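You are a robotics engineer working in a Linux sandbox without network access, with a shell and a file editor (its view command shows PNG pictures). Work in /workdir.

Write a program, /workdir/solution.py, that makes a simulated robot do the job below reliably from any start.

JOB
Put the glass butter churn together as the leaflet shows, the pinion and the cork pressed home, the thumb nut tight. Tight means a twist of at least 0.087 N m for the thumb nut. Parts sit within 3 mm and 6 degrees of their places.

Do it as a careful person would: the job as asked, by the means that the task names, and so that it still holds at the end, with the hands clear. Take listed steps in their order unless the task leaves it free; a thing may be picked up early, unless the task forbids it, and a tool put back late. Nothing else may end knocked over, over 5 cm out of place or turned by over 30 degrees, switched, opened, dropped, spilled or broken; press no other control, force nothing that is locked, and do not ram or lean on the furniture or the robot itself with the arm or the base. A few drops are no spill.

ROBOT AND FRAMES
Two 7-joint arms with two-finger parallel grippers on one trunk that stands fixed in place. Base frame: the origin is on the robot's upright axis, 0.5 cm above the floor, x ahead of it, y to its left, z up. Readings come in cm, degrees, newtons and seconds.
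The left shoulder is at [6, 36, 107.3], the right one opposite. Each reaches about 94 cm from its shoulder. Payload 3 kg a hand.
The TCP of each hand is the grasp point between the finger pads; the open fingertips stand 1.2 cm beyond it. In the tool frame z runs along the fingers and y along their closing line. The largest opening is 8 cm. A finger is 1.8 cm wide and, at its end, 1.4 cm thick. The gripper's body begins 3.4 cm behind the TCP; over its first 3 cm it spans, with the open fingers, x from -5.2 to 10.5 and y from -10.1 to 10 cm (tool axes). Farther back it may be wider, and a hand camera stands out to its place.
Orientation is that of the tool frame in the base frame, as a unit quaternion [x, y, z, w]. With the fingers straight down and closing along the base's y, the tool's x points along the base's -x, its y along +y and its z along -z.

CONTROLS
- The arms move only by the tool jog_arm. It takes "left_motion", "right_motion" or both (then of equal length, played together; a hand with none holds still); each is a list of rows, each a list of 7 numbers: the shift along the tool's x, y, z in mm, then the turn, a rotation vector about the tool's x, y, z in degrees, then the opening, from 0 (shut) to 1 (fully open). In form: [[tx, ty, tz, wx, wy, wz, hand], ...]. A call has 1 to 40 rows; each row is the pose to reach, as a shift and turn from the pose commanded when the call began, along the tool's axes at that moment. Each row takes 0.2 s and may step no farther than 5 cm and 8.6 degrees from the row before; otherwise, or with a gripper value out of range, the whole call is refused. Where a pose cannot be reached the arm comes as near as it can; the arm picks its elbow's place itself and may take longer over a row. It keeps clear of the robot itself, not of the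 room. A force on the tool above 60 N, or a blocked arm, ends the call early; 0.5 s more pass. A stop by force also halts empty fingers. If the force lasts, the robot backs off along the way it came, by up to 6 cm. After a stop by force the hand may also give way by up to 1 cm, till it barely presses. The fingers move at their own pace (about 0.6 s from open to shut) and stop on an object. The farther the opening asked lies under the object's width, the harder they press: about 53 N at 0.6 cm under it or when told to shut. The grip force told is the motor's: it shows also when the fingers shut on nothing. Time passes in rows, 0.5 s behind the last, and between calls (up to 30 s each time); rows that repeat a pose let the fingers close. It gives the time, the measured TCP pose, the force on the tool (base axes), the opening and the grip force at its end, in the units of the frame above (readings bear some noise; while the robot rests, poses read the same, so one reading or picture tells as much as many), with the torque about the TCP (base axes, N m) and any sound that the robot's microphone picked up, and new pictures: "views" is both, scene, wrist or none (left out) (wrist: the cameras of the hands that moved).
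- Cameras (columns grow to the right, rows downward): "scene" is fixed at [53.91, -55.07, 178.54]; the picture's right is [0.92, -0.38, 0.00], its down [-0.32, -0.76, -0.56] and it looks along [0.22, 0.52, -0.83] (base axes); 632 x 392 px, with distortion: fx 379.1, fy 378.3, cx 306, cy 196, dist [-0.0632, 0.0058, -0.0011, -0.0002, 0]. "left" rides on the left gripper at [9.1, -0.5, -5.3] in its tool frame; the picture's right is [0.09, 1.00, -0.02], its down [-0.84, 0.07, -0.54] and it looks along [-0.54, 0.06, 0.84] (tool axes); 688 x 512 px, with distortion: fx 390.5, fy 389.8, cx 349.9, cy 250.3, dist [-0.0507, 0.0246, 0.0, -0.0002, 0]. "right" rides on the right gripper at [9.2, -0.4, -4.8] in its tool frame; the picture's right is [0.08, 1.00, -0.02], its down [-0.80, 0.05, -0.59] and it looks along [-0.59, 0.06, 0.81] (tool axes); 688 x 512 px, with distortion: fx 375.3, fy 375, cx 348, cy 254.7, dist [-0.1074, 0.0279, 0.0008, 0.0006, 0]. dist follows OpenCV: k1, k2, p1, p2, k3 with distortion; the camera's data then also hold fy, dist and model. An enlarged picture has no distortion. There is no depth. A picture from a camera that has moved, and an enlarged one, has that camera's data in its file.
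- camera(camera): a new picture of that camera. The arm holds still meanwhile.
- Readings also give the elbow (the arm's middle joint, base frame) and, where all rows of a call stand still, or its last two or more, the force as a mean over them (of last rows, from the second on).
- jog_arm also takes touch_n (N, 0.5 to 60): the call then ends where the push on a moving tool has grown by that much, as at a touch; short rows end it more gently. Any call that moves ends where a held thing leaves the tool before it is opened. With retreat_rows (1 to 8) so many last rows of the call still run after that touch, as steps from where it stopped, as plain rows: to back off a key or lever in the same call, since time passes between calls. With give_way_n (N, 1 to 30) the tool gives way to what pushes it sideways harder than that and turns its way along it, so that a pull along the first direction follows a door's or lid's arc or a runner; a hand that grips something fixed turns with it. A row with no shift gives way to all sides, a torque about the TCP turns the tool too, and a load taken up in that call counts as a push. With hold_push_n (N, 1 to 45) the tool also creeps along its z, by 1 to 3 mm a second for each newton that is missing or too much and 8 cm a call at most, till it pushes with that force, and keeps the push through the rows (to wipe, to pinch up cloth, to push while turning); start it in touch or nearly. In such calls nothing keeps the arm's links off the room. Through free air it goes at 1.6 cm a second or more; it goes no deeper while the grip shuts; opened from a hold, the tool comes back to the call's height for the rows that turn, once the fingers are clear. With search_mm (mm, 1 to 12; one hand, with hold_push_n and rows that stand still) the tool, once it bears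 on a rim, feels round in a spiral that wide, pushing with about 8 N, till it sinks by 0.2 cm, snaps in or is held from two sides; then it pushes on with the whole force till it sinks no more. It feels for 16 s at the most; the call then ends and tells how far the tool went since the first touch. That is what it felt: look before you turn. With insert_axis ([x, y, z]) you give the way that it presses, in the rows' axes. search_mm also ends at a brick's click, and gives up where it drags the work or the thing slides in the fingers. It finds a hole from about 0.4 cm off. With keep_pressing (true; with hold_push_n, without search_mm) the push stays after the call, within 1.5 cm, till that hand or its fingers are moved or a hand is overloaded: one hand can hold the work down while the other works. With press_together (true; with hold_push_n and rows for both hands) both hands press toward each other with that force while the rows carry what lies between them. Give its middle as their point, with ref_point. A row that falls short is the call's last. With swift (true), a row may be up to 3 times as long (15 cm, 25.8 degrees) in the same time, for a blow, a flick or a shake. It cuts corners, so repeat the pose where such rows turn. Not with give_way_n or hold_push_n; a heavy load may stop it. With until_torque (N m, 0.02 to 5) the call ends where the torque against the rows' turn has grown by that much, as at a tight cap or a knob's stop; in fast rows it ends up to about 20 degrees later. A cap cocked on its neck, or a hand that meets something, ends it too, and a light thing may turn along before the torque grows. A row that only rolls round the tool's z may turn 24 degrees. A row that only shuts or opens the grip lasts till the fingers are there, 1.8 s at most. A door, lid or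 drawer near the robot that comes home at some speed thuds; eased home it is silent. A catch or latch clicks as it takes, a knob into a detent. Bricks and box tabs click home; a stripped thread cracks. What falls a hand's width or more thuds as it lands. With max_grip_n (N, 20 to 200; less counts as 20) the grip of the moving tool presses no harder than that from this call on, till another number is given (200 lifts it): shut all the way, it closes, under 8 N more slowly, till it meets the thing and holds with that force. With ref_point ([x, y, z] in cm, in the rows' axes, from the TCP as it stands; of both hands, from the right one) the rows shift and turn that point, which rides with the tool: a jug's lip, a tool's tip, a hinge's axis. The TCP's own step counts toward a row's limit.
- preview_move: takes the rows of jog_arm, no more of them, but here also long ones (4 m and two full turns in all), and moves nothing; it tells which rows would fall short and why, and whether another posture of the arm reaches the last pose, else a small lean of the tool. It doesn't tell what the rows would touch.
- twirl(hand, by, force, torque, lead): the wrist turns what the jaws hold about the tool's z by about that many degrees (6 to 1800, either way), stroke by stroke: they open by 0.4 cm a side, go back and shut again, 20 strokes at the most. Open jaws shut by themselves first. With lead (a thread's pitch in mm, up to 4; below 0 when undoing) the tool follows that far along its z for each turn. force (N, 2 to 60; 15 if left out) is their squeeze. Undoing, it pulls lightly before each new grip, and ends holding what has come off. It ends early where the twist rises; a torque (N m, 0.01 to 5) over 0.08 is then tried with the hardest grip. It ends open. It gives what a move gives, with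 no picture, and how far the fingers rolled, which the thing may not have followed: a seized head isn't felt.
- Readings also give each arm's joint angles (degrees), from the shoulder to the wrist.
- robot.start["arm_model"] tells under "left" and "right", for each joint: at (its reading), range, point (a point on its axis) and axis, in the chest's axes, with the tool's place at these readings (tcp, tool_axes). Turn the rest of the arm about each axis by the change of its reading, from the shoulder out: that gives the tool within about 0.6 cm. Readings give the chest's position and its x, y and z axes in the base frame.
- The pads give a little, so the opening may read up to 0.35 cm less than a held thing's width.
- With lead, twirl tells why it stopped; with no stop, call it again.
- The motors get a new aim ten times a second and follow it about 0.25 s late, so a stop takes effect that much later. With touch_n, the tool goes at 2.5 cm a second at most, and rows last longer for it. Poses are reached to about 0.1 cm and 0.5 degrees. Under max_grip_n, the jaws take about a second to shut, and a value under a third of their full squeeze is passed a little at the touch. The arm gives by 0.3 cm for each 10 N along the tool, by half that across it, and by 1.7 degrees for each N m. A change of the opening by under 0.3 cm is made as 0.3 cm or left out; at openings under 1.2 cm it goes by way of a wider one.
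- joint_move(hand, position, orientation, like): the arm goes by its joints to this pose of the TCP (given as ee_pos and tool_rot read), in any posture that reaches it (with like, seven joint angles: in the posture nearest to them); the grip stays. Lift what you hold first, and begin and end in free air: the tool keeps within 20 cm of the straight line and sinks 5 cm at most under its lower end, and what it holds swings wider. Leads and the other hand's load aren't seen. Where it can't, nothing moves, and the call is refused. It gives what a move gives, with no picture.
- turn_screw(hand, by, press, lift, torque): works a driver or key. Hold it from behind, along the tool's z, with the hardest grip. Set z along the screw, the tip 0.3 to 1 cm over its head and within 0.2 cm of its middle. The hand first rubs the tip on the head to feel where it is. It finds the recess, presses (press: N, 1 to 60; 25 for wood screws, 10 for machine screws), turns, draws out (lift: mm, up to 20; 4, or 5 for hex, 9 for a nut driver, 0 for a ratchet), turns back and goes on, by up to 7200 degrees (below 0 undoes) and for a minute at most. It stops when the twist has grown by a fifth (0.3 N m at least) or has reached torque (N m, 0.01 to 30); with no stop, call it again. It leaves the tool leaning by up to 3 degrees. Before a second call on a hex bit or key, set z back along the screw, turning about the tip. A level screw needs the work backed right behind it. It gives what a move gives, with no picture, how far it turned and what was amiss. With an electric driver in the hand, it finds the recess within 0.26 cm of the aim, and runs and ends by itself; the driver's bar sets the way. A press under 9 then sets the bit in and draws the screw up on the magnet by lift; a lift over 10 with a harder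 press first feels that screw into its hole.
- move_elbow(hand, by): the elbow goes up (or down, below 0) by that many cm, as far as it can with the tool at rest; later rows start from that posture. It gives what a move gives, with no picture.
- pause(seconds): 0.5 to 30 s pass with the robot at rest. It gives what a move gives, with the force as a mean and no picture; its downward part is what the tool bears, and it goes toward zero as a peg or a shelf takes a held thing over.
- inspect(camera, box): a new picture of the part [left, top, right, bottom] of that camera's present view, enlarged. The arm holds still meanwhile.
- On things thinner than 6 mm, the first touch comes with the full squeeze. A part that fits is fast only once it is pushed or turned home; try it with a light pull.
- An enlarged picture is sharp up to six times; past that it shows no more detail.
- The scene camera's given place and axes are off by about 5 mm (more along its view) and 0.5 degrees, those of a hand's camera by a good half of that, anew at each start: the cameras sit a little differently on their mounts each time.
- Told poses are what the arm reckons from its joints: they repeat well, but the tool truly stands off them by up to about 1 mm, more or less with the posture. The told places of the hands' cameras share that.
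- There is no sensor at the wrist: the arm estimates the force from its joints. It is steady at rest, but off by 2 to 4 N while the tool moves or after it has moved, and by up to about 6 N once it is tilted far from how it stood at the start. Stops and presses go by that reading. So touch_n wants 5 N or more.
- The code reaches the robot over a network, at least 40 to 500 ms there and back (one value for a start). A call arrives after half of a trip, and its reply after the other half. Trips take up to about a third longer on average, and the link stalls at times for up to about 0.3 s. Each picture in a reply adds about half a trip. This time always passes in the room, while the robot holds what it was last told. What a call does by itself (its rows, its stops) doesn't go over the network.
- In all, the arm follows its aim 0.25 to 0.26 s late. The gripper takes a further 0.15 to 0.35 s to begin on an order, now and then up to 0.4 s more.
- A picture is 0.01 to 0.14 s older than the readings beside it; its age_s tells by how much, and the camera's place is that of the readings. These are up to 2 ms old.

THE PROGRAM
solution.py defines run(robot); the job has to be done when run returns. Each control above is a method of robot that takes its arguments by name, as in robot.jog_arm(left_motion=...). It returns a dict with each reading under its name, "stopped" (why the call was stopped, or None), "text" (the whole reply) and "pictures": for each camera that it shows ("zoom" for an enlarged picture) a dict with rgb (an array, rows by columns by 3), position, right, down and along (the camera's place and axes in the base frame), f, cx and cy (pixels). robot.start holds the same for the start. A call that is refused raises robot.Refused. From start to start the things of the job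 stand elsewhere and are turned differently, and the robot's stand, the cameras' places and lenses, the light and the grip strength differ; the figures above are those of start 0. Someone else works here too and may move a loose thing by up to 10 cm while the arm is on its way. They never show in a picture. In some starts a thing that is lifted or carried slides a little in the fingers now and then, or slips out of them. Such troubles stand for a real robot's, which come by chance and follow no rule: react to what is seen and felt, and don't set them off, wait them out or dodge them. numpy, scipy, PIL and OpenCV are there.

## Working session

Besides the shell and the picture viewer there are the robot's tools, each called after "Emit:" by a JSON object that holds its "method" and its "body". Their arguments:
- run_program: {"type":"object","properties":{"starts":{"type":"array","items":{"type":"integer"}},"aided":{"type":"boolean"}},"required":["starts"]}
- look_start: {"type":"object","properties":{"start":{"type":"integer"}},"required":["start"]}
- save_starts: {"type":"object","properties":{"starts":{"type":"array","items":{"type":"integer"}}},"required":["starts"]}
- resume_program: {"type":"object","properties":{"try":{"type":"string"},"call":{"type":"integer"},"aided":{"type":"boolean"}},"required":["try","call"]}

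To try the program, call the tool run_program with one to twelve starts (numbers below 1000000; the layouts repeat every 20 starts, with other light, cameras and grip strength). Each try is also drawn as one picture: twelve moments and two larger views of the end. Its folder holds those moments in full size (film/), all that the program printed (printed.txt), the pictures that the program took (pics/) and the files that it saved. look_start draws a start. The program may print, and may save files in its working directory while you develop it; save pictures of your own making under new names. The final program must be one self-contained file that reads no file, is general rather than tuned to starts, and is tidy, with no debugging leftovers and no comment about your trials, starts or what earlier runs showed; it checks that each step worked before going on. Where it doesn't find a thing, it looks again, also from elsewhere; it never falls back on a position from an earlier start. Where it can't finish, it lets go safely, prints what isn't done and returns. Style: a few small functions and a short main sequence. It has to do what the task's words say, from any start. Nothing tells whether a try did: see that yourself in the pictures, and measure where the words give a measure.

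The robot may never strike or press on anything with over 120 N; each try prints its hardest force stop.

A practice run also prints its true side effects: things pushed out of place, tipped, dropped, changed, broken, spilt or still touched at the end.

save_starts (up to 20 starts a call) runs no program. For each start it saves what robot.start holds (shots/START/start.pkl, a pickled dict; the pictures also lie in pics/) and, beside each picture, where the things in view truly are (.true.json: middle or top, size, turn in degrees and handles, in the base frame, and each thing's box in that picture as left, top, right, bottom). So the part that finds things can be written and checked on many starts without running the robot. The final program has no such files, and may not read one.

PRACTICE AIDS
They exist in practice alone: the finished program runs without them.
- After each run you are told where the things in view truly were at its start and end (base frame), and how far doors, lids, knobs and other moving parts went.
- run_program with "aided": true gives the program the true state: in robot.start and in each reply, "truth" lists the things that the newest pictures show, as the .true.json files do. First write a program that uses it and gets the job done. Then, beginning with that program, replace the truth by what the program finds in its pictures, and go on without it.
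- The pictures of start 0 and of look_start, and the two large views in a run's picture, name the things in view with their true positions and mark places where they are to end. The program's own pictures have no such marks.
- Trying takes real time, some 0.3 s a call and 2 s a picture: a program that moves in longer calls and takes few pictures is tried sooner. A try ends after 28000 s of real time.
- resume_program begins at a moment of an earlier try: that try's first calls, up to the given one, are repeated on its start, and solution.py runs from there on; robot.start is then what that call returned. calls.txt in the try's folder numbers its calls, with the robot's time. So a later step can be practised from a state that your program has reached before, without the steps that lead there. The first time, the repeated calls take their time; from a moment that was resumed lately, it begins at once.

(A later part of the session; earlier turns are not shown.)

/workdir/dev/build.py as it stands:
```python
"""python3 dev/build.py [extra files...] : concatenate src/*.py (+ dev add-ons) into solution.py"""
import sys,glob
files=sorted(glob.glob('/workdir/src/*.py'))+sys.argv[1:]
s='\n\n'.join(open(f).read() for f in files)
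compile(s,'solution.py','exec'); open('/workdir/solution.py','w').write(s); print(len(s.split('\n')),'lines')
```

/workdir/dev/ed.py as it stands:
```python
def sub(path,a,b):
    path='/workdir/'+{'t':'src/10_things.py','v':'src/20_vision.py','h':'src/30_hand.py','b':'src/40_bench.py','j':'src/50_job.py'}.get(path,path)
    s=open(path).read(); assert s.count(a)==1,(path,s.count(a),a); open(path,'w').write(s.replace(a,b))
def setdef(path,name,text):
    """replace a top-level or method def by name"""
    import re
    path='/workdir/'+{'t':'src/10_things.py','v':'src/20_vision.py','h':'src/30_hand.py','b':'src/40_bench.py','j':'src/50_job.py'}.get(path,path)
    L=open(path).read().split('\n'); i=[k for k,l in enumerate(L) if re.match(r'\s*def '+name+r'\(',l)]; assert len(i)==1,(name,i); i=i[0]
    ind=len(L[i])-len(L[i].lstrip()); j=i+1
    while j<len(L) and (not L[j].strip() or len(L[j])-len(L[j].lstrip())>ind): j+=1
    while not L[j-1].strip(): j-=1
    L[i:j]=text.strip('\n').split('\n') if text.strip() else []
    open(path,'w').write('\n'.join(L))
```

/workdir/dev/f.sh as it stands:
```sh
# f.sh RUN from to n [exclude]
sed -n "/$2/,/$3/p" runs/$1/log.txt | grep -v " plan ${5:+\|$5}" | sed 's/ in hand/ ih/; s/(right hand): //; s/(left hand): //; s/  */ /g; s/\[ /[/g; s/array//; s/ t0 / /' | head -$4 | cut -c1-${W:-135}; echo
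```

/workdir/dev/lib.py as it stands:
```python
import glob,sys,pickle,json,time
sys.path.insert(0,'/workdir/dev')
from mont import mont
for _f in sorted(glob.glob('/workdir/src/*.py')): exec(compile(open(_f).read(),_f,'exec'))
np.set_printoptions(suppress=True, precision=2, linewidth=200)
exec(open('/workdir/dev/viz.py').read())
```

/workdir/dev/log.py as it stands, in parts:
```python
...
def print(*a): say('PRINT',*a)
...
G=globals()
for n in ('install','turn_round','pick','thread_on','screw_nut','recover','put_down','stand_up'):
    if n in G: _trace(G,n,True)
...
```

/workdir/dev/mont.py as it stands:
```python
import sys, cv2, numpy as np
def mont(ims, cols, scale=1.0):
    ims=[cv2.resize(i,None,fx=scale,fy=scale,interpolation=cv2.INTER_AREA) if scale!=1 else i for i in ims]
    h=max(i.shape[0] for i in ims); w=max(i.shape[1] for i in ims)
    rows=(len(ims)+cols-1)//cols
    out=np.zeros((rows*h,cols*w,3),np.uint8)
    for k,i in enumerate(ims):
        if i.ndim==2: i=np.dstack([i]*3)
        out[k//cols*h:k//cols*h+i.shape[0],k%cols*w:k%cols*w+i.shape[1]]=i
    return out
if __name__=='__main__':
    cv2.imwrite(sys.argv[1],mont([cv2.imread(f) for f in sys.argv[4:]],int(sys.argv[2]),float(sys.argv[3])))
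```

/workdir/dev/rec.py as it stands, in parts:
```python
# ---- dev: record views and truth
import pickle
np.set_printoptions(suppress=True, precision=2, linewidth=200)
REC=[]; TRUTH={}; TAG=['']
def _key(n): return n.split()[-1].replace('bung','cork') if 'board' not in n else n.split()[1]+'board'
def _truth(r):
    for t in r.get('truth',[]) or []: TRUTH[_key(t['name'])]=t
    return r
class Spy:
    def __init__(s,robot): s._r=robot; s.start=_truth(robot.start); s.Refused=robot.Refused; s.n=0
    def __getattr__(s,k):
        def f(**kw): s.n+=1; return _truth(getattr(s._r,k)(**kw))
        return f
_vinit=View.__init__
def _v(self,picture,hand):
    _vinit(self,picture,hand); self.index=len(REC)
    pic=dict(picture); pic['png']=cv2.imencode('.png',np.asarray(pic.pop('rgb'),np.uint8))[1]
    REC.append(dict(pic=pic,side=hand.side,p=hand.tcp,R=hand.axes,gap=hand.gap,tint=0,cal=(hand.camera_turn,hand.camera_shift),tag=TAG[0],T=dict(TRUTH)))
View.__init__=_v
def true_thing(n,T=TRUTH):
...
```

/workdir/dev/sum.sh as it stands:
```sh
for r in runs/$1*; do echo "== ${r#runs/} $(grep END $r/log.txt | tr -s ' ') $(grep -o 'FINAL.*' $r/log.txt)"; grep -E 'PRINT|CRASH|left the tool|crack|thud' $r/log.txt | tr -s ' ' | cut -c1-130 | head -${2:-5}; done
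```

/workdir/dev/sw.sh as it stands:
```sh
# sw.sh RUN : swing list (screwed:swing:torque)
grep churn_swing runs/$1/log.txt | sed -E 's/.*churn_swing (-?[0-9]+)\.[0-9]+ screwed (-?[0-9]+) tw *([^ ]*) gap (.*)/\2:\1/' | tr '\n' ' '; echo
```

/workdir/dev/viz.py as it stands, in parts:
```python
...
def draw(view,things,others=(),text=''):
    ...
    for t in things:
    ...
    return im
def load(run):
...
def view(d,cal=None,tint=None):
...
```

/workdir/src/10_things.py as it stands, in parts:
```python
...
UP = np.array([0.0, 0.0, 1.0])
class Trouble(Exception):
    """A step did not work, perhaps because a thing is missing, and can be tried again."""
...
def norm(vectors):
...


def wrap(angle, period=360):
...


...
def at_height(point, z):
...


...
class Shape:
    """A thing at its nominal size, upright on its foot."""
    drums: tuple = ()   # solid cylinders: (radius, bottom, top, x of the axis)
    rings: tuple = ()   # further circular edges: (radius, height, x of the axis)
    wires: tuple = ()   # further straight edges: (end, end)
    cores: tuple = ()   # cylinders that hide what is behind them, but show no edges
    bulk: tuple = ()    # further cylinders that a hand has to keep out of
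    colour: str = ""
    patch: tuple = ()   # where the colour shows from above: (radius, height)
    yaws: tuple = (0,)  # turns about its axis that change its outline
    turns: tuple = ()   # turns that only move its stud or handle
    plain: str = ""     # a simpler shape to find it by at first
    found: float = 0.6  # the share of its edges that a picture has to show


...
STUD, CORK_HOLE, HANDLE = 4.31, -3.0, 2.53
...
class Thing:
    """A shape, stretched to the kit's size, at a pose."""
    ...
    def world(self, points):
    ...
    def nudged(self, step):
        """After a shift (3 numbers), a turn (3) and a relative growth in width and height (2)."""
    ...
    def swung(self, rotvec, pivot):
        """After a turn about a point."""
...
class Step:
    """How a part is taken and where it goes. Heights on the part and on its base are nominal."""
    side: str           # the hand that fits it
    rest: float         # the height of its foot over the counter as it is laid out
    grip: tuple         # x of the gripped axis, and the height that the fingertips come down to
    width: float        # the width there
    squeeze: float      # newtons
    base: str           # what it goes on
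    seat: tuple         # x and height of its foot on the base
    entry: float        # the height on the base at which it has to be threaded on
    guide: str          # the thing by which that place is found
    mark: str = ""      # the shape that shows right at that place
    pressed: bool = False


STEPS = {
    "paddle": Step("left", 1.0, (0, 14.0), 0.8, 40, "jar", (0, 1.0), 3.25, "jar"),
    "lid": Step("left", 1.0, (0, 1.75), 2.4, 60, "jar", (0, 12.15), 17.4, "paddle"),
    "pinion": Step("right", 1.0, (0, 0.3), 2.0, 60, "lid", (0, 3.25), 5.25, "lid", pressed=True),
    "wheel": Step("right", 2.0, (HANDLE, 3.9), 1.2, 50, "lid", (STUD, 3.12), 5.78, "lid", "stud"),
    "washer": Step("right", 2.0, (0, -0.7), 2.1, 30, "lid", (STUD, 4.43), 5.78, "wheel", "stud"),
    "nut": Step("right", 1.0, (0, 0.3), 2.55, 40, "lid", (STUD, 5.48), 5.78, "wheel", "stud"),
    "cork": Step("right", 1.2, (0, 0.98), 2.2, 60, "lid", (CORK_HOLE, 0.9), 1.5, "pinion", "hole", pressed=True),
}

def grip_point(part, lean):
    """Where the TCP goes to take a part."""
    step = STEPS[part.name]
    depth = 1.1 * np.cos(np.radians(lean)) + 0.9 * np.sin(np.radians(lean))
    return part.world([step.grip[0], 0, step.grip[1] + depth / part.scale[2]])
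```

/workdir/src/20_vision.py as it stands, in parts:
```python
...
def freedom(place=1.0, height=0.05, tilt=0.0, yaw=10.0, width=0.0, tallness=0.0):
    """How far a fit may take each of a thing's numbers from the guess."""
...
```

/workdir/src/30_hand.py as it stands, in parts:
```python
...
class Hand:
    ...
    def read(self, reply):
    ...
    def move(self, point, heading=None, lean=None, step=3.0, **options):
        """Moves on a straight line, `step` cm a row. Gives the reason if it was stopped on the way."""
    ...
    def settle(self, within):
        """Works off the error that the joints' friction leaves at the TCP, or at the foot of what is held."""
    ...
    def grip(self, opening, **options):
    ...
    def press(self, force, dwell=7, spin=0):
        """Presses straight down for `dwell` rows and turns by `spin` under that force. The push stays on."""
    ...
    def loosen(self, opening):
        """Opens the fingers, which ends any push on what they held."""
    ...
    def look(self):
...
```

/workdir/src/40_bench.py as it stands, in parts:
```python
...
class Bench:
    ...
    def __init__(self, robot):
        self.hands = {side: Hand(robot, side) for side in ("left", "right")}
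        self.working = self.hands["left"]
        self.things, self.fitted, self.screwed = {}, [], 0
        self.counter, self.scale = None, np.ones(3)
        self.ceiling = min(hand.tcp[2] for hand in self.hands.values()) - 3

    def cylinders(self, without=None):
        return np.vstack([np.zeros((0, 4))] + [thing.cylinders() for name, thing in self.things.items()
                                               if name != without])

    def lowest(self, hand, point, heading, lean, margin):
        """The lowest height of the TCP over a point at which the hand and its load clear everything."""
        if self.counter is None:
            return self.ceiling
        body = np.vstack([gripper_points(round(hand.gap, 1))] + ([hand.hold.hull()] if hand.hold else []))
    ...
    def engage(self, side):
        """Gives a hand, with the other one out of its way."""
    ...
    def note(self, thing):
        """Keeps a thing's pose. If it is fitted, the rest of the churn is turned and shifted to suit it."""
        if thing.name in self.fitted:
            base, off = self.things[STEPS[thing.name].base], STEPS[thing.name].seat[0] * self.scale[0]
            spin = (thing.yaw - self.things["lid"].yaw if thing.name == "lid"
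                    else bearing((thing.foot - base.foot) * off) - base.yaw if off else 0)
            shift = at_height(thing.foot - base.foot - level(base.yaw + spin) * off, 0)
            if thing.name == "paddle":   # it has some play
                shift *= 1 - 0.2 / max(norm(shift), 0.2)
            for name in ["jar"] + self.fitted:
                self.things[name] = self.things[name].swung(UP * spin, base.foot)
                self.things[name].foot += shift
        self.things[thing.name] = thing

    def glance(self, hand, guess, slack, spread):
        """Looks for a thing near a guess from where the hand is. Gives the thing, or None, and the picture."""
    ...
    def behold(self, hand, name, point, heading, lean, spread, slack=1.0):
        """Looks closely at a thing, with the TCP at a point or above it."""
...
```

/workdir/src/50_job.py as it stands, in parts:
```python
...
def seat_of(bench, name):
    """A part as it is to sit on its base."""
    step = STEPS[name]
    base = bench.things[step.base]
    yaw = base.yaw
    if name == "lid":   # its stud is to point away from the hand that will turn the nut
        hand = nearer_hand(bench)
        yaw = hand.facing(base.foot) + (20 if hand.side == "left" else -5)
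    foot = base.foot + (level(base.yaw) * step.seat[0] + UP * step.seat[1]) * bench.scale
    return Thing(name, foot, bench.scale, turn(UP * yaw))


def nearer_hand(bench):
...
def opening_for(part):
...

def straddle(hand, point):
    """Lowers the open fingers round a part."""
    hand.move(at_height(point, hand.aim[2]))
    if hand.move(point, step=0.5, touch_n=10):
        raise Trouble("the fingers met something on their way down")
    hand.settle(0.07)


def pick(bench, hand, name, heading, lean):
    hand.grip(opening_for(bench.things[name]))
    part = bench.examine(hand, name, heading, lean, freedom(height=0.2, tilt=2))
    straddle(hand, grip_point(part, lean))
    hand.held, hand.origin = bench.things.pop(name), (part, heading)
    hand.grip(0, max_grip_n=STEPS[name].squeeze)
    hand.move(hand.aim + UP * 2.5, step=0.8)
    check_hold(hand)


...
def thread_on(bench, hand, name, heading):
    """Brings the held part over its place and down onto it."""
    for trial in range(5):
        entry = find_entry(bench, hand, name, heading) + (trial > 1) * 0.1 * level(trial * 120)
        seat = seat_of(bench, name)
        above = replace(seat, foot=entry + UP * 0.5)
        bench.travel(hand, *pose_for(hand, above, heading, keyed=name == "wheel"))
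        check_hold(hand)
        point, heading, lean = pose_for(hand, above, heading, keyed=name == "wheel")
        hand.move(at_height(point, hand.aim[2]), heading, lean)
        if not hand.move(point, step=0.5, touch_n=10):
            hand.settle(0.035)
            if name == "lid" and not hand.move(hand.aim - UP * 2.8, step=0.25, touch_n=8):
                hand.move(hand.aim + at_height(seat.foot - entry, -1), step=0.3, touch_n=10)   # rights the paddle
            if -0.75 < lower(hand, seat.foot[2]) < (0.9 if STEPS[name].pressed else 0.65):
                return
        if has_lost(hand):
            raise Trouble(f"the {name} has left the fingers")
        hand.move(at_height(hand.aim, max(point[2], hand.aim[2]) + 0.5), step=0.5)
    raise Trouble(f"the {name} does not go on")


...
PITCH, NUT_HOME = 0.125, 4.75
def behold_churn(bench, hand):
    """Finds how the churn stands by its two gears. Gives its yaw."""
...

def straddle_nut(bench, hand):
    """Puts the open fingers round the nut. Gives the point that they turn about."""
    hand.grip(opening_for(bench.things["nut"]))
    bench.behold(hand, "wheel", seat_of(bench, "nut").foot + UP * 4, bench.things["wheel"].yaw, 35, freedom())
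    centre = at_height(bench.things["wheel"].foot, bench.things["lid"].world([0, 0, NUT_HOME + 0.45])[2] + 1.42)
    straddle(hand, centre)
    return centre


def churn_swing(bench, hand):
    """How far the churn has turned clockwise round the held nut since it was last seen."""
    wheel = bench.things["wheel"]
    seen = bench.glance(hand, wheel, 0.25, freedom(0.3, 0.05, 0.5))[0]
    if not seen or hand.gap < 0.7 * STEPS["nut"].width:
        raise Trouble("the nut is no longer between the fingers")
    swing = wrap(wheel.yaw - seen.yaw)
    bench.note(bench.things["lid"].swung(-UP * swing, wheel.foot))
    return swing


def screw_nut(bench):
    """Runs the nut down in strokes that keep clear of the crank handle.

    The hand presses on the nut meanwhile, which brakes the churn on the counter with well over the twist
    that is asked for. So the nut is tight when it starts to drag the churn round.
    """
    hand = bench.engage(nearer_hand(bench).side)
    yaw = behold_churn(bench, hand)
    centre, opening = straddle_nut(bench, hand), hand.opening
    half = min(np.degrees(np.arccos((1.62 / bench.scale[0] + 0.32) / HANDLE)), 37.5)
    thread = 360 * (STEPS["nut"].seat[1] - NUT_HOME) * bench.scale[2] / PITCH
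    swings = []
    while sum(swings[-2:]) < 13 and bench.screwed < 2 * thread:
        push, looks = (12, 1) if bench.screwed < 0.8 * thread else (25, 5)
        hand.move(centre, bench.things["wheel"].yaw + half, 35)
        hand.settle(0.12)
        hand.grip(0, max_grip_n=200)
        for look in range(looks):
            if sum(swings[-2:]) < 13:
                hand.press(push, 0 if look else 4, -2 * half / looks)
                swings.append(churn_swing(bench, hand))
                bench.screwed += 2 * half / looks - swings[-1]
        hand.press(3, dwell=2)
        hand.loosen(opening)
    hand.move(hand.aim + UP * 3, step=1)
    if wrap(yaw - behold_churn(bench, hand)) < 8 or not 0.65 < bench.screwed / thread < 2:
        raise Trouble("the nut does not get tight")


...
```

```bash
cd /workdir && cp -r src src_033; for r in 67 71; do W=150 bash dev/f.sh 033_start$r "install *washer" "recover" 60 "glance wheel\|settle" | sed 's/ f \[.*gap/ gap/; s/jog {.touch_n.} //' | head -21; done
```

```text
 199 #171 > install washer
 199 #171 is_seated False 
 199 #171 > pick washer 4.39 35
 206 #175 glance washer[72.48 -30.91 88.75] y-0 t0.1 ERR[-0.02 -0.01 -0.05] y-0 v53 (washer q1.00)
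 207 #177 glance washer[72.5 -30.9 88.75] y0 t0.2 ERR[-0. 0. -0.05] y0 v54 (washer q1.00)
 207 #177 examine washer[72.48 -30.9 88.71] y0 t0.4 ERR[-0.02 -0. -0.09] y0 
 213 #183 check_hold washer[72.43 -30.93 91.37] y0 t0.1 ERR[0.03 -0.03 -0.03] y0 q0.98 v[55] gap 1.85 ih [-0.29 -0.01 0.45]
 213 #183 > thread_on washer 2.66
 219 #188 find_entry [76.37 0.79 104.63] ('q0.97 v[57]', ([76.33, 0.78, 104.75]))
 221 #191 check_hold washer[76.37 0.76 109.11] y-2 t0.3 ERR[0.07 -0.04 0.01] y0 q0.96 v[58] gap 1.85 ih [-0.33 -0.01 0.5 ]
 228 #197 row 8 touch [76.4 0.73 104.55] gap 1.85
 230 #198 row 4 touch [76.4 0.72 104.55] gap 1.85
 230 #198 lower 0.66 
 234 #204 find_entry [76.33 0.8 104.63] ('q0.98 v[60]', ([76.33, 0.78, 104.75]))
 236 #207 check_hold washer[76.26 0.82 109.13] y-2 t0.2 ERR[0.06 0.02 0.03] y0 q0.98 v[61] gap 1.85 ih [-0.29 -0. 0.47]
 243 #211 row 7 touch [76.29 0.72 104.58] gap 1.85
 244 #212 row 4 touch [76.26 0.82 104.57] gap 1.85
 244 #212 lower 0.72 
 248 #218 find_entry [76.32 0.84 104.63] ('q0.97 v[63]', ([76.33, 0.88, 104.75]))
 250 #221 check_hold washer[76.34 0.69 109.01] y-1 t0.4 ERR[0.04 -0.01 0.01] y1 q0.97 v[64] gap 1.85 ih [-0.35 0. 0.46]
 260 #230 row 8 touch [76.23 0.73 104.57] gap 1.85
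 214 #181 > install washer
 214 #181 is_seated False 
 214 #181 > pick washer 33.25 35
 223 #185 glance washer[78.38 -25.46 98.61] y-0 t0.4 ERR[-0.02 -0.06 -0.09] y-8 v59 (washer q1.00)
 224 #187 glance washer[78.39 -25.41 98.65] y-0 t0.1 ERR[-0.01 -0.01 -0.05] y-8 v60 (washer q1.00)
 224 #187 examine washer[78.37 -25.44 98.57] y-1 t3.9 ERR[-0.03 -0.04 -0.13] y-9 
 231 #193 check_hold washer[78.42 -25.51 101.25] y-1 t1.3 ERR[0.02 -0.01 0.05] y-12 t1 q0.99 v[61] gap 1.91 ih [-0.29 0.01 0.49]
 231 #193 > thread_on washer 10.59
 237 #198 find_entry [72.75 11.81 115.66] ('q0.97 v[63]', ([72.74, 11.8 , 115.89]))
 239 #201 check_hold washer[72.8 11.95 120.4 ] y-24 t1.1 ERR[-0. -0.05 -0. ] y-12 q0.96 v[64] gap 1.91 ih [-0.3 -0.01 0.49]
 249 #210 row 9 touch [72.71 11.76 115.56] gap 1.91
 251 #211 row 3 touch [72.67 11.83 115.53] gap 1.91
 251 #211 lower 0.72 
 255 #217 find_entry [72.72 11.8 115.66] ('q0.98 v[66]', ([72.71, 11.77, 115.89]))
 257 #220 check_hold washer[72.77 11.83 120.47] y-23 t1.1 ERR[0.07 0.03 -0.03] y-12 q0.99 v[67] gap 1.91 ih [-0.26 -0.03 0.5 ]
 267 #229 row 8 touch [72.6 11.8 115.54] gap 1.91
 268 #230 row 3 touch [72.54 11.79 115.54] gap 1.91
 268 #230 lower 0.74 
 273 #236 find_entry [72.54 11.75 115.66] ('q0.97 v[69]', ([72.62, 11.85, 115.89]))
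 275 #239 check_hold washer[72.6 11.6 120.46] y-23 t1.3 ERR[0. -0. 0.06] y-11 t1 q0.98 v[70] gap 1.91 ih [-0.27 -0.04 0.52]
 285 #248 row 5 touch [72.29 11.68 116.46] gap 1.91
```

```bash
cd /workdir && grep -B7 -A3 "lid does not sit in" runs/033_start69/log.txt | tr -s ' ' | cut -c1-150; for r in 64 69 75; do grep -B3 "no longer" runs/033_start$r/log.txt | tr -s ' ' | cut -c1-130 | grep -v "PRINT"; done; python3 - <<'E'
exec(open('dev/lib.py').read())
ims=[]
for run in ('033_start64','033_start69','033_start75','029_start68'):
    R=load(run); G=pickle.load(open(f'runs/{run}/recog.pkl','rb'))
    for i,g,slack,spread,others,res,q in G:
        if g['name']=='wheel' and slack==.25 and q<.45:
            ims.append(draw(view(R[i]),[Thing(**res)],[Thing(**o) for o in others],f'{run} {i} {q:.2f}')); print(run,i,Thing(**g).yaw,Thing(**res).yaw,R[i]['T']['wheel']['yaw'],g['foot'],R[i]['T']['wheel']['centre'])
cv2.imwrite('/tmp/a.png',mont(ims,3,.6))
E
```

```text
 182 #136 check_hold lid[ 69.21 8.97 100.85] y-2 t0.6 ERR[ 0.11 -0.03 0.15] y-0 t0 q0.89 v[46] gap 2.0 in hand [-1.72 0.02 2.47]
 186 #139 settle 0.035 1
 193 #142 jog {'touch_n'} row 7 (left hand): touch [68.05 8.81 99.17] f [-0.7, -0.2, 1.7] gap 2.0
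 195 #143 jog {'touch_n'} row 3 (left hand): touch [68.02 8.82 99.17] f [-0.4, -1.4, 1.3] gap 2.0
 195 #143 lower 0.60 
 200 #148 glance lid[67.94 8.91 96.18] y-2 t0.5 ERR[0.14 0.01 0.18] y0 t0 v47 (lid q0.90)
 200 #148 is_seated False SEAT lid [-0.12 0.03 0.62] 0.5
 200 #148 PRINT trouble: the lid does not sit in its place
 200 #148 > recover 
 204 #150 rest_at [ 56.96 48.01 109.02] [-119.8, 53.1, 108.8, 140.7, -71.2, 40.6, -147.8] None
 204 #150 > install lid
 793 #537 churn_swing 0.50 screwed 1944 tw 0.13 gap 2.13
 803 #542 jog {'hold_push_n'} None [ 77.08 0.78 102.68] f [-0.5, -4.7, 24.8] gap 2.28
 803 #543 glance v124 (wheel q0.36) true [77.0, 0.7, 103.0] t0
 782 #520 churn_swing 1.10 screwed 1589 tw -0.09 gap 2.16
 791 #525 jog {'hold_push_n'} None [ 71.87 7.91 102.5 ] f [1.8, -0.1, 23.4] gap 2.06
 791 #526 glance v120 (wheel q0.35) true [71.5, 7.7, 102.2] t0
 764 #524 churn_swing 9.64 screwed 2386 tw 0.42 gap 2.72
 774 #530 jog {'hold_push_n'} None [ 71.62 13.78 115.69] f [-1.8, -1.4, 22.7] gap 2.76
 774 #531 glance v138 (wheel q0.25) true [71.6, 13.6, 115.5] t0
--
 804 #550 settle 0.07 4
 810 #553 jog {'hold_push_n'} None [ 71.31 13.23 115.7 ] f [-1.2, -1.1, 25.6] gap 2.71
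 810 #554 glance v142 (wheel q0.28) true [71.4, 13.2, 115.5] t0
033_start64 124 -2.288354357451367 -16.24680815770173 -11.0 [77.19  1.01 99.86] [77.0, 0.7, 103.0]
033_start69 120 -1.4625721790258115 6.771120213127583 14.0 [71.81  8.07 99.16] [71.5, 7.7, 102.2]
033_start75 138 -7.1276249677940156 -28.111608127667612 -22.0 [ 71.81  14.17 112.12] [71.6, 13.6, 115.5]
033_start75 142 -17.289696698037123 57.07767720847522 -32.0 [ 71.55  13.6  112.11] [71.4, 13.2, 115.5]
029_start68 197 -2.749253744503638 3.0774217610207653 -3.0 [ 80.35  -0.89 106.28] [80.0, -0.7, 109.5]
```

View /tmp/a.png

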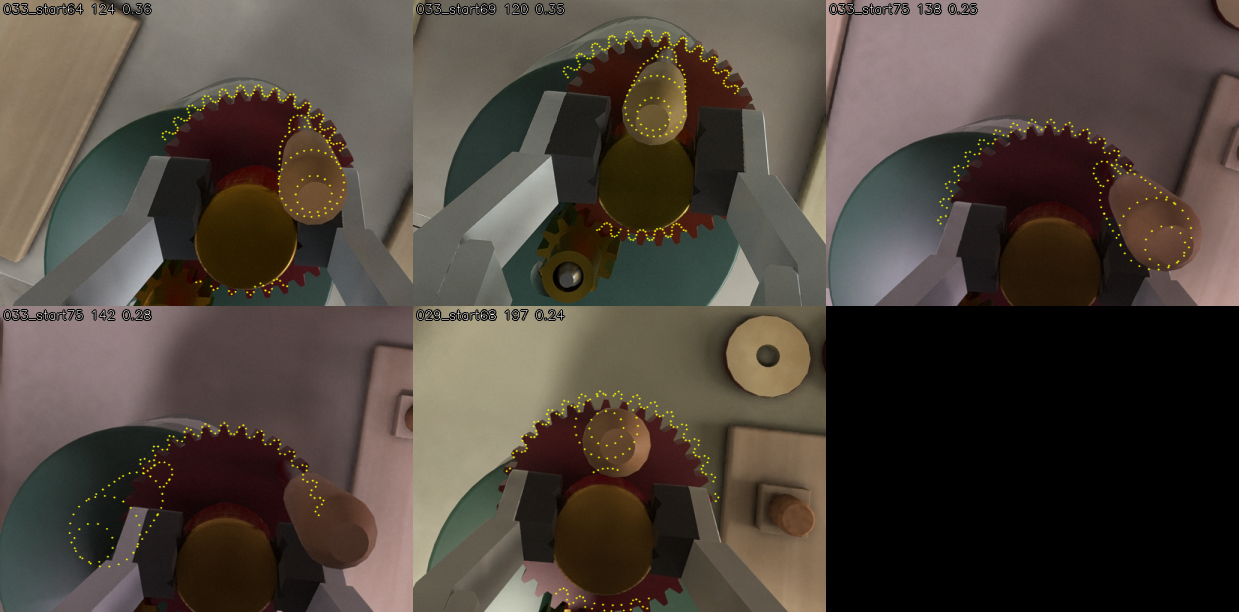

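```bash
cd /workdir && for r in runs/033* runs/029*; do echo -n "${r#runs/} "; grep take_measure $r/log.txt | tail -1 | sed 's/.*take_measure//; s/[][]//g; s/true//' | awk '{printf "dc %+.2f dsx %+.1f dsz %+.1f dseat %+.2f sx %.0f sz %.0f ", $1-$5, $2-$6, $4-$8, $1-$5+0.1215*($4-$8), $6, $8}'; awk '/> install/{n=$NF} / lower /{a[n]=$4} END{print a["paddle"],a["lid"],a["pinion"],a["wheel"],a["washer"],a["nut"],a["cork"]}' $r/log.txt; done
```

```text
033_start57 dc +0.02 dsx -0.6 dsz +0.2 dseat +0.04 sx 97 sz 109 -0.12 0.03 -0.07 -0.08 0.42 -0.02 0.41
033_start58 dc -0.09 dsx +0.3 dsz +0.1 dseat -0.08 sx 88 sz 93 -0.04 0.13 -0.06 -0.02 0.46  
033_start59 dc -0.01 dsx -0.8 dsz -1.0 dseat -0.13 sx 106 sz 102 -0.05 0.19 0.01 0.05 0.42 0.11 0.59
033_start60 dc +0.05 dsx -1.0 dsz -2.0 dseat -0.19 sx 91 sz 88 0.05 0.30 -0.04 0.07 0.57 0.08 0.47
033_start64 dc +0.07 dsx -0.6 dsz -1.3 dseat -0.09 sx 91 sz 99 -0.02 0.41 0.13 0.16 0.59 0.19 0.65
033_start66 dc -0.03 dsx -0.5 dsz +0.2 dseat -0.01 sx 93 sz 90 -0.13 -0.05 -0.09 -0.11 0.33 0.15 0.50
033_start67 dc -0.14 dsx +0.2 dsz -0.4 dseat -0.19 sx 94 sz 100 0.00 0.22 0.15 0.09 0.60 0.24 0.67
033_start69 dc +0.13 dsx -1.1 dsz -3.6 dseat -0.31 sx 87 sz 99 -0.16 0.53 0.09 -0.04 0.34 -0.04 0.40
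033_start71 dc -0.15 dsx +0.2 dsz -0.5 dseat -0.22 sx 101 sz 107 0.01 0.26 0.14 0.09 0.63 0.52 0.76
033_start72 dc +0.01 dsx -0.5 dsz +0.2 dseat +0.04 sx 101 sz 98 -0.20 -0.04 0.01 -0.06 0.49 0.02 0.65
033_start75 dc +0.02 dsx -1.1 dsz -0.6 dseat -0.06 sx 111 sz 108 -0.08 0.07 0.03 0.04 0.45 0.10 0.63
033_start83 dc -0.07 dsx -0.4 dsz -0.5 dseat -0.14 sx 87 sz 99 -0.04 0.19 0.00 -0.05 0.38 0.06 0.42
029_start56 dc +0.16 dsx -1.0 dsz -3.9 dseat -0.31 sx 97 sz 107 0.29 0.47 0.08 0.03 0.17 0.34 4.38
029_start61 dc -0.05 dsx -0.5 dsz -0.5 dseat -0.12 sx 103 sz 106 0.01 0.27 0.07 0.06 0.47 0.39 4.74
029_start62 dc +0.05 dsx -1.1 dsz -1.5 dseat -0.14 sx 114 sz 112 0.01 0.19 0.02 0.02 0.57 0.30 0.57
029_start63 dc -0.05 dsx -0.8 dsz +0.8 dseat +0.05 sx 87 sz 99 -0.14 -0.00 0.01 -0.04 0.33 0.11 18.34
029_start65 dc +0.16 dsx -0.7 dsz +0.3 dseat +0.20 sx 111 sz 108 -0.11 0.02 -0.10 -0.08 0.35 0.14 0.42
029_start68 dc -0.10 dsx +0.3 dsz -0.6 dseat -0.18 sx 109 sz 96 -0.09 0.27 0.17 0.08 0.61 0.42 0.62
029_start70 dc -0.12 dsx +0.2 dsz +2.1 dseat +0.13 sx 95 sz 102 -0.16 -0.09 -0.08 -0.03 0.49 -0.15 0.06
029_start73 dc -0.10 dsx -0.2 dsz +0.4 dseat -0.06 sx 94 sz 90 -0.16 0.01 0.09 -0.00 0.53 0.02 0.55
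```

```bash
cd /workdir && W=170 bash dev/f.sh 033_start58 "install *nut" "END" 32 | tail -22; python3 - <<'E'
exec(open('dev/lib.py').read())
R=load('033_start58'); ids=[i for i,d in enumerate(R) if 'dist' in d['pic']]; print(ids)
cv2.imwrite('/tmp/a.png',mont([draw(view(R[i]),[],text=str(i)) for i in (ids[-1],len(R)-1)],2,.9))
E
```

```text
 356 #232 > pick nut 15.90 35
 363 #235 glance nut[69.09 -17.93 84.58] y0 t0.4 ERR[-0.01 0.07 -0.02] y126 v63 (nut q0.98)
 365 #237 glance nut[69.02 -17.94 84.54] y-0 t0.9 ERR[-0.08 0.06 -0.06] y126 v64 (nut q1.00)
 365 #237 examine nut[69.09 -17.94 84.65] y0 t1.0 ERR[-0.01 0.06 0.05] y126 
 369 #239 jog {'touch_n'} row 4 touch [68.94 -17.96 87.1 ] f [0.3, 2.9, 0.0] gap 3.45
 369 #239 PRINT trouble: the fingers met something on their way down
 369 #239 > recover 
 373 #242 rest_at [57.03 -35.98 108.6 ] [-113.2, 44.1, 114.5, 143.7, -72.2, 38.0, -131.3] None
 373 #242 > install nut
 373 #242 is_seated False 
 373 #242 > pick nut 15.99 35
 380 #245 glance nut[69.1 -17.97 84.64] y1 t1.2 ERR[-0. 0.03 0.04] y127 v65 (nut q0.99)
 382 #247 glance nut[69.02 -17.98 84.47] y0 t0.7 ERR[-0.08 0.02 -0.13] y126 v66 (nut q1.00)
 382 #247 examine nut[69.06 -17.98 84.6 ] y0 t2.0 ERR[-0.04 0.02 -0. ] y126 
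 386 #249 jog {'touch_n'} row 5 touch [69.02 -18.06 87.11] f [-0.3, 4.3, -0.3] gap 3.43
 386 #249 PRINT trouble: the fingers met something on their way down
 386 #249 > recover 
 391 #252 rest_at [56.96 -35.9 108.61] [-113.4, 43.7, 115.0, 143.7, -71.4, 38.3, -131.5] None
 391 #252 > install nut
 391 #252 is_seated False 
 391 #252 > pick nut 15.97 35

[0, 1, 4, 7, 8, 9, 10, 12, 31, 61]
```

View /tmp/a.png

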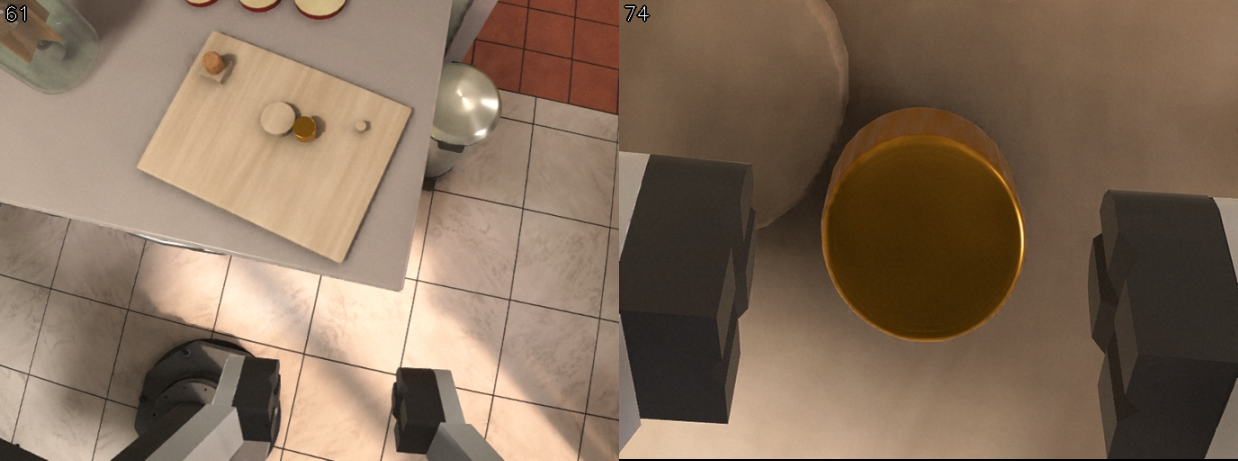

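```bash
cd /workdir && python3 - <<'E'
exec(open('dev/ed.py').read())
sub('t','''    pressed: bool = False
''','''    proud: float = 0.6  # how far above its seat it may come to a stop in the fingers
    pressed: bool = False
''')
sub('t','(0, 12.15), 17.4','(0, 12.3), 17.4')
sub('t','5.25, "lid", pressed=True)','5.25, "lid", "", 0.9, pressed=True)')
sub('t','(0, -0.7), 2.1, 30, "lid", (STUD, 4.43), 5.78, "wheel", "stud")','(0, -0.65), 2.1, 30, "lid", (STUD, 4.43), 5.78, "wheel", "stud", 1.0)')
sub('t','"hole", pressed=True)','"hole", 1.0, pressed=True)')
sub('t','''def grip_point(''','''STANDS = {"paddle": (1.8, 3.5), "wheel": (2.1, 2.0), "washer": (0.7, 2.0), "cork": (2.0, 1.8)}   # radius, height


def grip_point(''')
sub('t','}\n\n\nSTANDS','}\nSTANDS')
sub('b','''        self.things, self.fitted, self.screwed = {}, [], 0
''','''        self.things, self.homes, self.snags, self.fitted, self.screwed = {}, {}, [], [], 0
''')
setdef('b','cylinders','''
    def cylinders(self, without=None):
        """What a hand has to keep out of: the things, the parts' stands, and whatever the fingers have met."""
        stands = [[*self.homes[name].foot[:2], self.counter + top * self.scale[2], radius * self.scale[0]]
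                  for name, (radius, top) in STANDS.items() if name in self.homes]
        things = [thing.cylinders() for name, thing in self.things.items() if name != without]
        return np.vstack([np.zeros((0, 4)), *stands, *things, *self.snags])
''')
sub('b','''                self.things[name].foot += shift
''','''                self.things[name].foot += shift
        if norm((thing.foot - self.homes.get(thing.name, thing).foot)[:2]) < 0.6:
            self.homes[thing.name] = thing
''')
setdef('j','straddle','''
def straddle(bench, hand, point):
    """Lowers the open fingers round a part."""
    hand.move(at_height(point, hand.aim[2]))
    if hand.move(point, step=0.5, touch_n=10) and hand.tcp[2] > point[2] + 0.2:
        bench.snags += [[*(hand.tcp + hand.axes @ [-0.5, side * (hand.gap / 2 + 0.7), 1]), 0.4] for side in (-1, 1)]
        raise Trouble("the fingers met something on their way down")
    hand.settle(0.07)
''')
sub('j','straddle(hand, grip_point','straddle(bench, hand, grip_point')
sub('j','(0.9 if STEPS[name].pressed else 0.65)','STEPS[name].proud')
sub('j','(20 if hand.side','(30 if hand.side')
setdef('j','straddle_nut','''
def straddle_nut(bench, hand):
    """Puts the open fingers round the nut. Gives the point that they turn about."""
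    hand.grip(opening_for(bench.things["nut"]))
    bench.behold(hand, "wheel", seat_of(bench, "nut").foot + UP * 4, bench.things["wheel"].yaw, 35, freedom())
    centre = at_height(bench.things["wheel"].foot, bench.things["lid"].world([0, 0, NUT_HOME + 0.45])[2] + 1.42)
    straddle(bench, hand, centre)
    return centre
''')
setdef('j','churn_swing','''
def churn_swing(bench, hand):
    """How far the churn has turned clockwise round the held nut since it was last seen."""
    wheel = bench.things["wheel"]
    seen = bench.glance(hand, wheel, 0.6, freedom(0.3, 0.02, 0.3))[0]
    if not seen or hand.gap < 0.7 * STEPS["nut"].width:
        raise Trouble("the nut is no longer between the fingers")
    swing = wrap(wheel.yaw - seen.yaw)
    bench.note(bench.things["lid"].swung(-UP * swing, wheel.foot).nudged(np.r_[seen.foot - wheel.foot, np.zeros(5)]))
    return swing


def stroke_nut(bench, hand, angle, push, looks):
    """Turns the nut by an angle, or till the churn comes along. Gives the churn's swing at each look."""
    opening, swings = hand.opening, []
    hand.grip(0, max_grip_n=200)
    while len(swings) < looks and sum(swings[-2:]) < 11:
        hand.press(push, 0 if swings else 4, -angle / looks)
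        swings.append(churn_swing(bench, hand))
    bench.screwed += len(swings) * angle / looks - sum(swings)
    hand.press(3, dwell=2)
    hand.loosen(opening)
    return swings
''')
setdef('j','screw_nut','''
def screw_nut(bench):
    """Runs the nut down in strokes that keep clear of the crank handle.

    The hand presses on the nut meanwhile, which brakes the churn on the counter with well over the twist
    that is asked for. So the nut is tight when it drags the churn round in the middle of a stroke.
    """
    hand = bench.engage(nearer_hand(bench).side)
    yaw, centre = behold_churn(bench, hand), straddle_nut(bench, hand)
    half = min(np.degrees(np.arccos((1.62 / bench.scale[0] + 0.32) / HANDLE)), 37.5)
    thread = 360 * (STEPS["nut"].seat[1] - NUT_HOME) * bench.scale[2] / PITCH
    push, looks, swings = 12, 1, [0]
    while len(swings) == looks and bench.screwed < 2 * thread:
        if bench.screwed > 0.8 * thread or swings[-1] > half:
            push, looks = 25, 5
        wheel = bench.things["wheel"]
        if norm((wheel.foot - centre)[:2]) > 0.3:
            centre = at_height((wheel.foot + centre) / 2, centre[2])
        hand.move(centre, wheel.yaw + half, 35)
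        hand.settle(0.12)
        swings = stroke_nut(bench, hand, 2 * half, push, looks)
    hand.move(hand.aim + UP * 3, step=1)
    if wrap(yaw - behold_churn(bench, hand)) < 6 or not 0.5 < bench.screwed / thread < 2:
        raise Trouble("the nut does not get tight")
''')
E
python3 dev/build.py dev/rec.py dev/log.py; grep -h "left the tool" runs/0[12]*/log.txt runs/033*/log.txt | tr -s ' ' | cut -c1-150; grep -l "left the tool" runs/*/log.txt | tr '\n' ' '; grep -c "does not sit well" runs/*/log.txt | grep -v ':0'
```

```text
1343 lines
 113 #108 jog set() row 4 (left hand): the held thing left the tool [ 69.26 15.96 103. ] f [-1.0, -0.1, -0.6] gap 0.0
 916 #814 jog set() row 5 (right hand): the held thing left the tool heard: thud [ 62.37 -52.03 121.44] f [0.0, 2.1, -0.8] gap 0.0
 916 #814 TROUBLE in scan the right hand was stopped on its way: stopped in row 5 (right hand): the held thing left the tool; the commanded pose is no
 916 #814 TROUBLE in find_entry the right hand was stopped on its way: stopped in row 5 (right hand): the held thing left the tool; the commanded pose
 916 #814 TROUBLE in thread_on the right hand was stopped on its way: stopped in row 5 (right hand): the held thing left the tool; the commanded pose 
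 916 #814 TROUBLE in install the right hand was stopped on its way: stopped in row 5 (right hand): the held thing left the tool; the commanded pose is
 916 #814 PRINT the right hand was stopped on its way: stopped in row 5 (right hand): the held thing left the tool; the commanded pose is now the meas
1249 #1101 jog set() row 6 (right hand): the held thing left the tool heard: thud [ 71.04 -9.04 108.25] f [1.5, 0.2, -1.7] gap 0.0
1249 #1101 TROUBLE in scan the right hand was stopped on its way: stopped in row 6 (right hand): the held thing left the tool; the commanded pose is n
1249 #1101 TROUBLE in find_entry the right hand was stopped on its way: stopped in row 6 (right hand): the held thing left the tool; the commanded pos
1249 #1101 TROUBLE in thread_on the right hand was stopped on its way: stopped in row 6 (right hand): the held thing left the tool; the commanded pose
1249 #1101 TROUBLE in install the right hand was stopped on its way: stopped in row 6 (right hand): the held thing left the tool; the commanded pose i
1249 #1101 PRINT the right hand was stopped on its way: stopped in row 6 (right hand): the held thing left the tool; the commanded pose is now the mea
 70 #54 jog set() row 5 (left hand): the held thing left the tool heard: thud [ 70.83 49.52 128.53] fz -0.4 tw -0.02 gap 0.0
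 70 #54 PRINT the left hand was stopped on its way: stopped in row 5 (left hand): the held thing left the tool; the commanded pose is now the measured
 129 #92 jog set() row 4 (left hand): the held thing left the tool [75.69 11.6 91.47] fz 0.2 gap 0.0
 653 #477 jog set() row 6 (right hand): the held thing left the tool heard: thud [ 66.56 -10.58 106.91] fz 0.0 gap 0.0
 653 #477 PRINT trouble: the right hand did not arrive: stopped in row 6 (right hand): the held thing left the tool
 288 #177 jog set() row 4 (right hand): the held thing left the tool [ 74.59 -26.91 92.09] f [-1.5, 1.1, 0.6] gap 0.22
 116 #90 jog set() row 4 (left hand): the held thing left the tool [68.17 27.99 90.19] f [-1.7, -0.1, 1.3] gap 0.0
runs/019_start41/log.txt runs/019_start43/log.txt runs/021_start51/log.txt runs/026_start53/log.txt runs/026_start54/log.txt runs/033_start60/log.txt runs/033_start69/log.txt runs/021_start46/log.txt:2
runs/033_start57/log.txt:1
```

Emit:
{"method": "run_program", "body": {"starts": [74,76,77,78,79,80,81,82,84,85,86,58], "aided": true}}

```text
start 74: the simulator could not run this start; take another

start 76: the simulator could not run this start; take another

start 77: the simulator could not run this start; take another

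start 78: the simulator could not run this start; take another

start 79: the simulator could not run this start; take another

start 80: the simulator could not run this start; take another

start 81: the simulator could not run this start; take another

start 82: the simulator could not run this start; take another

start 84: the simulator could not run this start; take another

start 85: the simulator could not run this start; take another

start 86: the simulator could not run this start; take another

start 58: the simulator could not run this start; take another
```

```bash
cd /workdir; bash dev/sum.sh 034 5
```

```text
== 034*  grep: runs/034*/log.txt: No such file or directory
grep: runs/034*/log.txt: No such file or directory
grep: runs/034*/log.txt: No such file or directory
```

```bash
cd /workdir && df -h . /tmp | cat; du -sh runs; ls runs | tail -3; free -g | head -2
```

```text
Filesystem      Size  Used Avail Use% Mounted on
/dev/vda        252G  7.5G   74G  10% /
/dev/vda        252G  7.5G   74G  10% /
6.1G	runs
033_start72
033_start75
033_start83
               total        used        free      shared  buff/cache   available
Mem:               3           0           3           0           0           3
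```

Emit:
{"method": "run_program", "body": {"starts": [58], "aided": true}}

```text
start 58: the program ran to its end; ended at 1223 s after 755 calls; force stops 0; side effects: none; picture: runs/035_start58/film.png
truly, at the start (base frame, cm): butter churn jar middle [70.9, 13.2, 89.8], turned -119.0 degrees; churn paddle middle [63.6, 42.6, 92.2], turned 121.0 degrees; churn lid middle [63.5, 31.9, 87.3], turned -25.0 degrees; crank wheel middle [69.5, -15.0, 88.5], turned 143.0 degrees; steel washer middle [71.2, -23.2, 85.7], turned -7.0 degrees; cork bung middle [73.3, -6.6, 85.8], turned 155.0 degrees; brass pinion middle [63.4, -8.0, 85.4], turned -75.0 degrees; thumb nut middle [62.1, -21.2, 85.4], turned -131.0 degrees; churn gear board middle [67.8, -14.8, 84.6], turned -97.0 degrees; churn lid board middle [63.4, 34.7, 85.3], turned -86.0 degrees; apple ring middle [85.9, -14.3, 84.0], turned 6.0 degrees; apple ring middle [84.8, -7.3, 84.0], turned 6.0 degrees; breakfast bowl middle [83.4, 30.5, 87.2], turned 6.0 degrees; apple ring middle [83.6, -0.4, 84.0], turned -174.0 degrees
truly, at the end (base frame, cm): butter churn jar middle [73.1, 16.6, 89.8], turned -159.0 degrees; churn paddle middle [73.2, 16.6, 92.2], turned 58.0 degrees; churn lid middle [73.1, 16.6, 97.7], turned -71.0 degrees; crank wheel middle [74.4, 12.9, 101.0], turned -78.0 degrees; cork bung middle [73.3, -6.6, 85.8], turned 155.0 degrees; brass pinion middle [73.2, 16.6, 98.9], turned -114.0 degrees; thumb nut middle [74.3, 13.0, 100.3], turned 135.0 degrees; churn lid board middle [63.4, 34.7, 85.3], turned -86.0 degrees; lettuce heart middle [79.6, 58.3, 86.0], turned 5.0 degrees; churn gear board middle [67.8, -14.8, 84.6], turned -97.0 degrees; lettuce heart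 middle [78.8, 66.3, 86.2], turned 5.0 degrees; salad tray middle [79.3, 62.8, 84.4], turned -84.0 degrees; breakfast bowl middle [83.4, 30.5, 87.2], turned 6.0 degrees; apple ring middle [85.9, -14.3, 84.0], turned 6.0 degrees
truly, parts that move: linen unit top drawer slides from 0 (shut) to 559 (open) mm: 0 at the start, 0 to 0 on the way, 0 at the end; kitchen scale tare button slides from 0 (shut) to 2 (open) mm: -0 at the start, -0 to -0 on the way, -0 at the end; salad spinner crank turns from 0 (shut) to 360 (open) degrees: -0 at the start, -0 to -0 on the way, -0 at the end; fruit dryer top tray slides from 0 (shut) to 154 (open) mm: 0 at the start, 0 to 0 on the way, 0 at the end; fruit dryer heat dial turns from 0 (shut) to 210 (open) degrees: 0 at the start, 0 to 0 on the way, 0 at the end; larder cupboard drawer slides from 0 (shut) to 559 (open) mm: 0 at the start, 0 to 0 on the way, 0 at the end; linen unit second drawer slides from 0 (shut) to 559 (open) mm: 0 at the start, 0 to 0 on the way, 0 at the end; fruit dryer bottom tray slides from 0 (shut) to 154 (open) mm: 0 at the start, 0 to 0 on the way, 0 at the end
```

```bash
cd /workdir; bash dev/sum.sh 035 5; bash dev/sw.sh 035_start58 | cut -c200-; grep "behold_churn" runs/035_start58/log.txt;  W=200 bash dev/f.sh 035_start58 "install *cork" "recover" 12; grep -A4 "install *cork" runs/035_start58/log.txt | grep plan | head -2
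```

```text
== 035_start58 1221 #755 END cpu 57 pics 218 FINAL pad 0.1/-0.0/0 lid 0.0/-0.1/0 pin 0.1/-0.0/0 whe 0.1/+0.1/0 was 0.1/+0.1/0 nut 0.0/+0.1/0 cor 25.7/-11.0/0
1038 #629 PRINT trouble: the pinion is not where it was
1043 #634 PRINT trouble: the pinion is not where it was
1067 #656 PRINT trouble: the pinion is not where it was
1106 #689 PRINT trouble: the nut is no longer between the fingers
1144 #709 PRINT trouble: the nut is no longer between the fingers
33:0 1696:0 1696:-0 1696:-0 1696:0 1696:-0 1759:-0 1759:0 1759:0 1759:-0 1759:0 1822:0 1822:-0 1822:0 1822:0 1822:0 1885:0 1885:0 1885:0 1885:-0 1885:0 1948:0 1948:0 1948:0 1948:-0 1948:0 2011:0 2011:0 2011:-0 2011:-0 2011:0 2074:-0 2074:0 2074:-0 2074:-0 2074:0 2138:-1 2138:0 2138:0 2138:-0 2138:0 2202:-0 2202:0 2202:-0 2202:0 2202:0 2266:0 2266:0 2266:-0 2266:0 2266:-0 2329:-0 2329:0 2329:0 2329:-0 2329:0 2392:0 2392:-0 2392:0 2392:-0 2392:0 2455:0 2455:0 2455:0 2455:0 2455:0 2517:0 2517:9 2517:12 
 386 #243  behold_churn 14.56 
1091 #679  behold_churn -17.55 
1127 #698  behold_churn -30.42 
1160 #718  behold_churn -46.25 
1192 #737  behold_churn -56.84 
```

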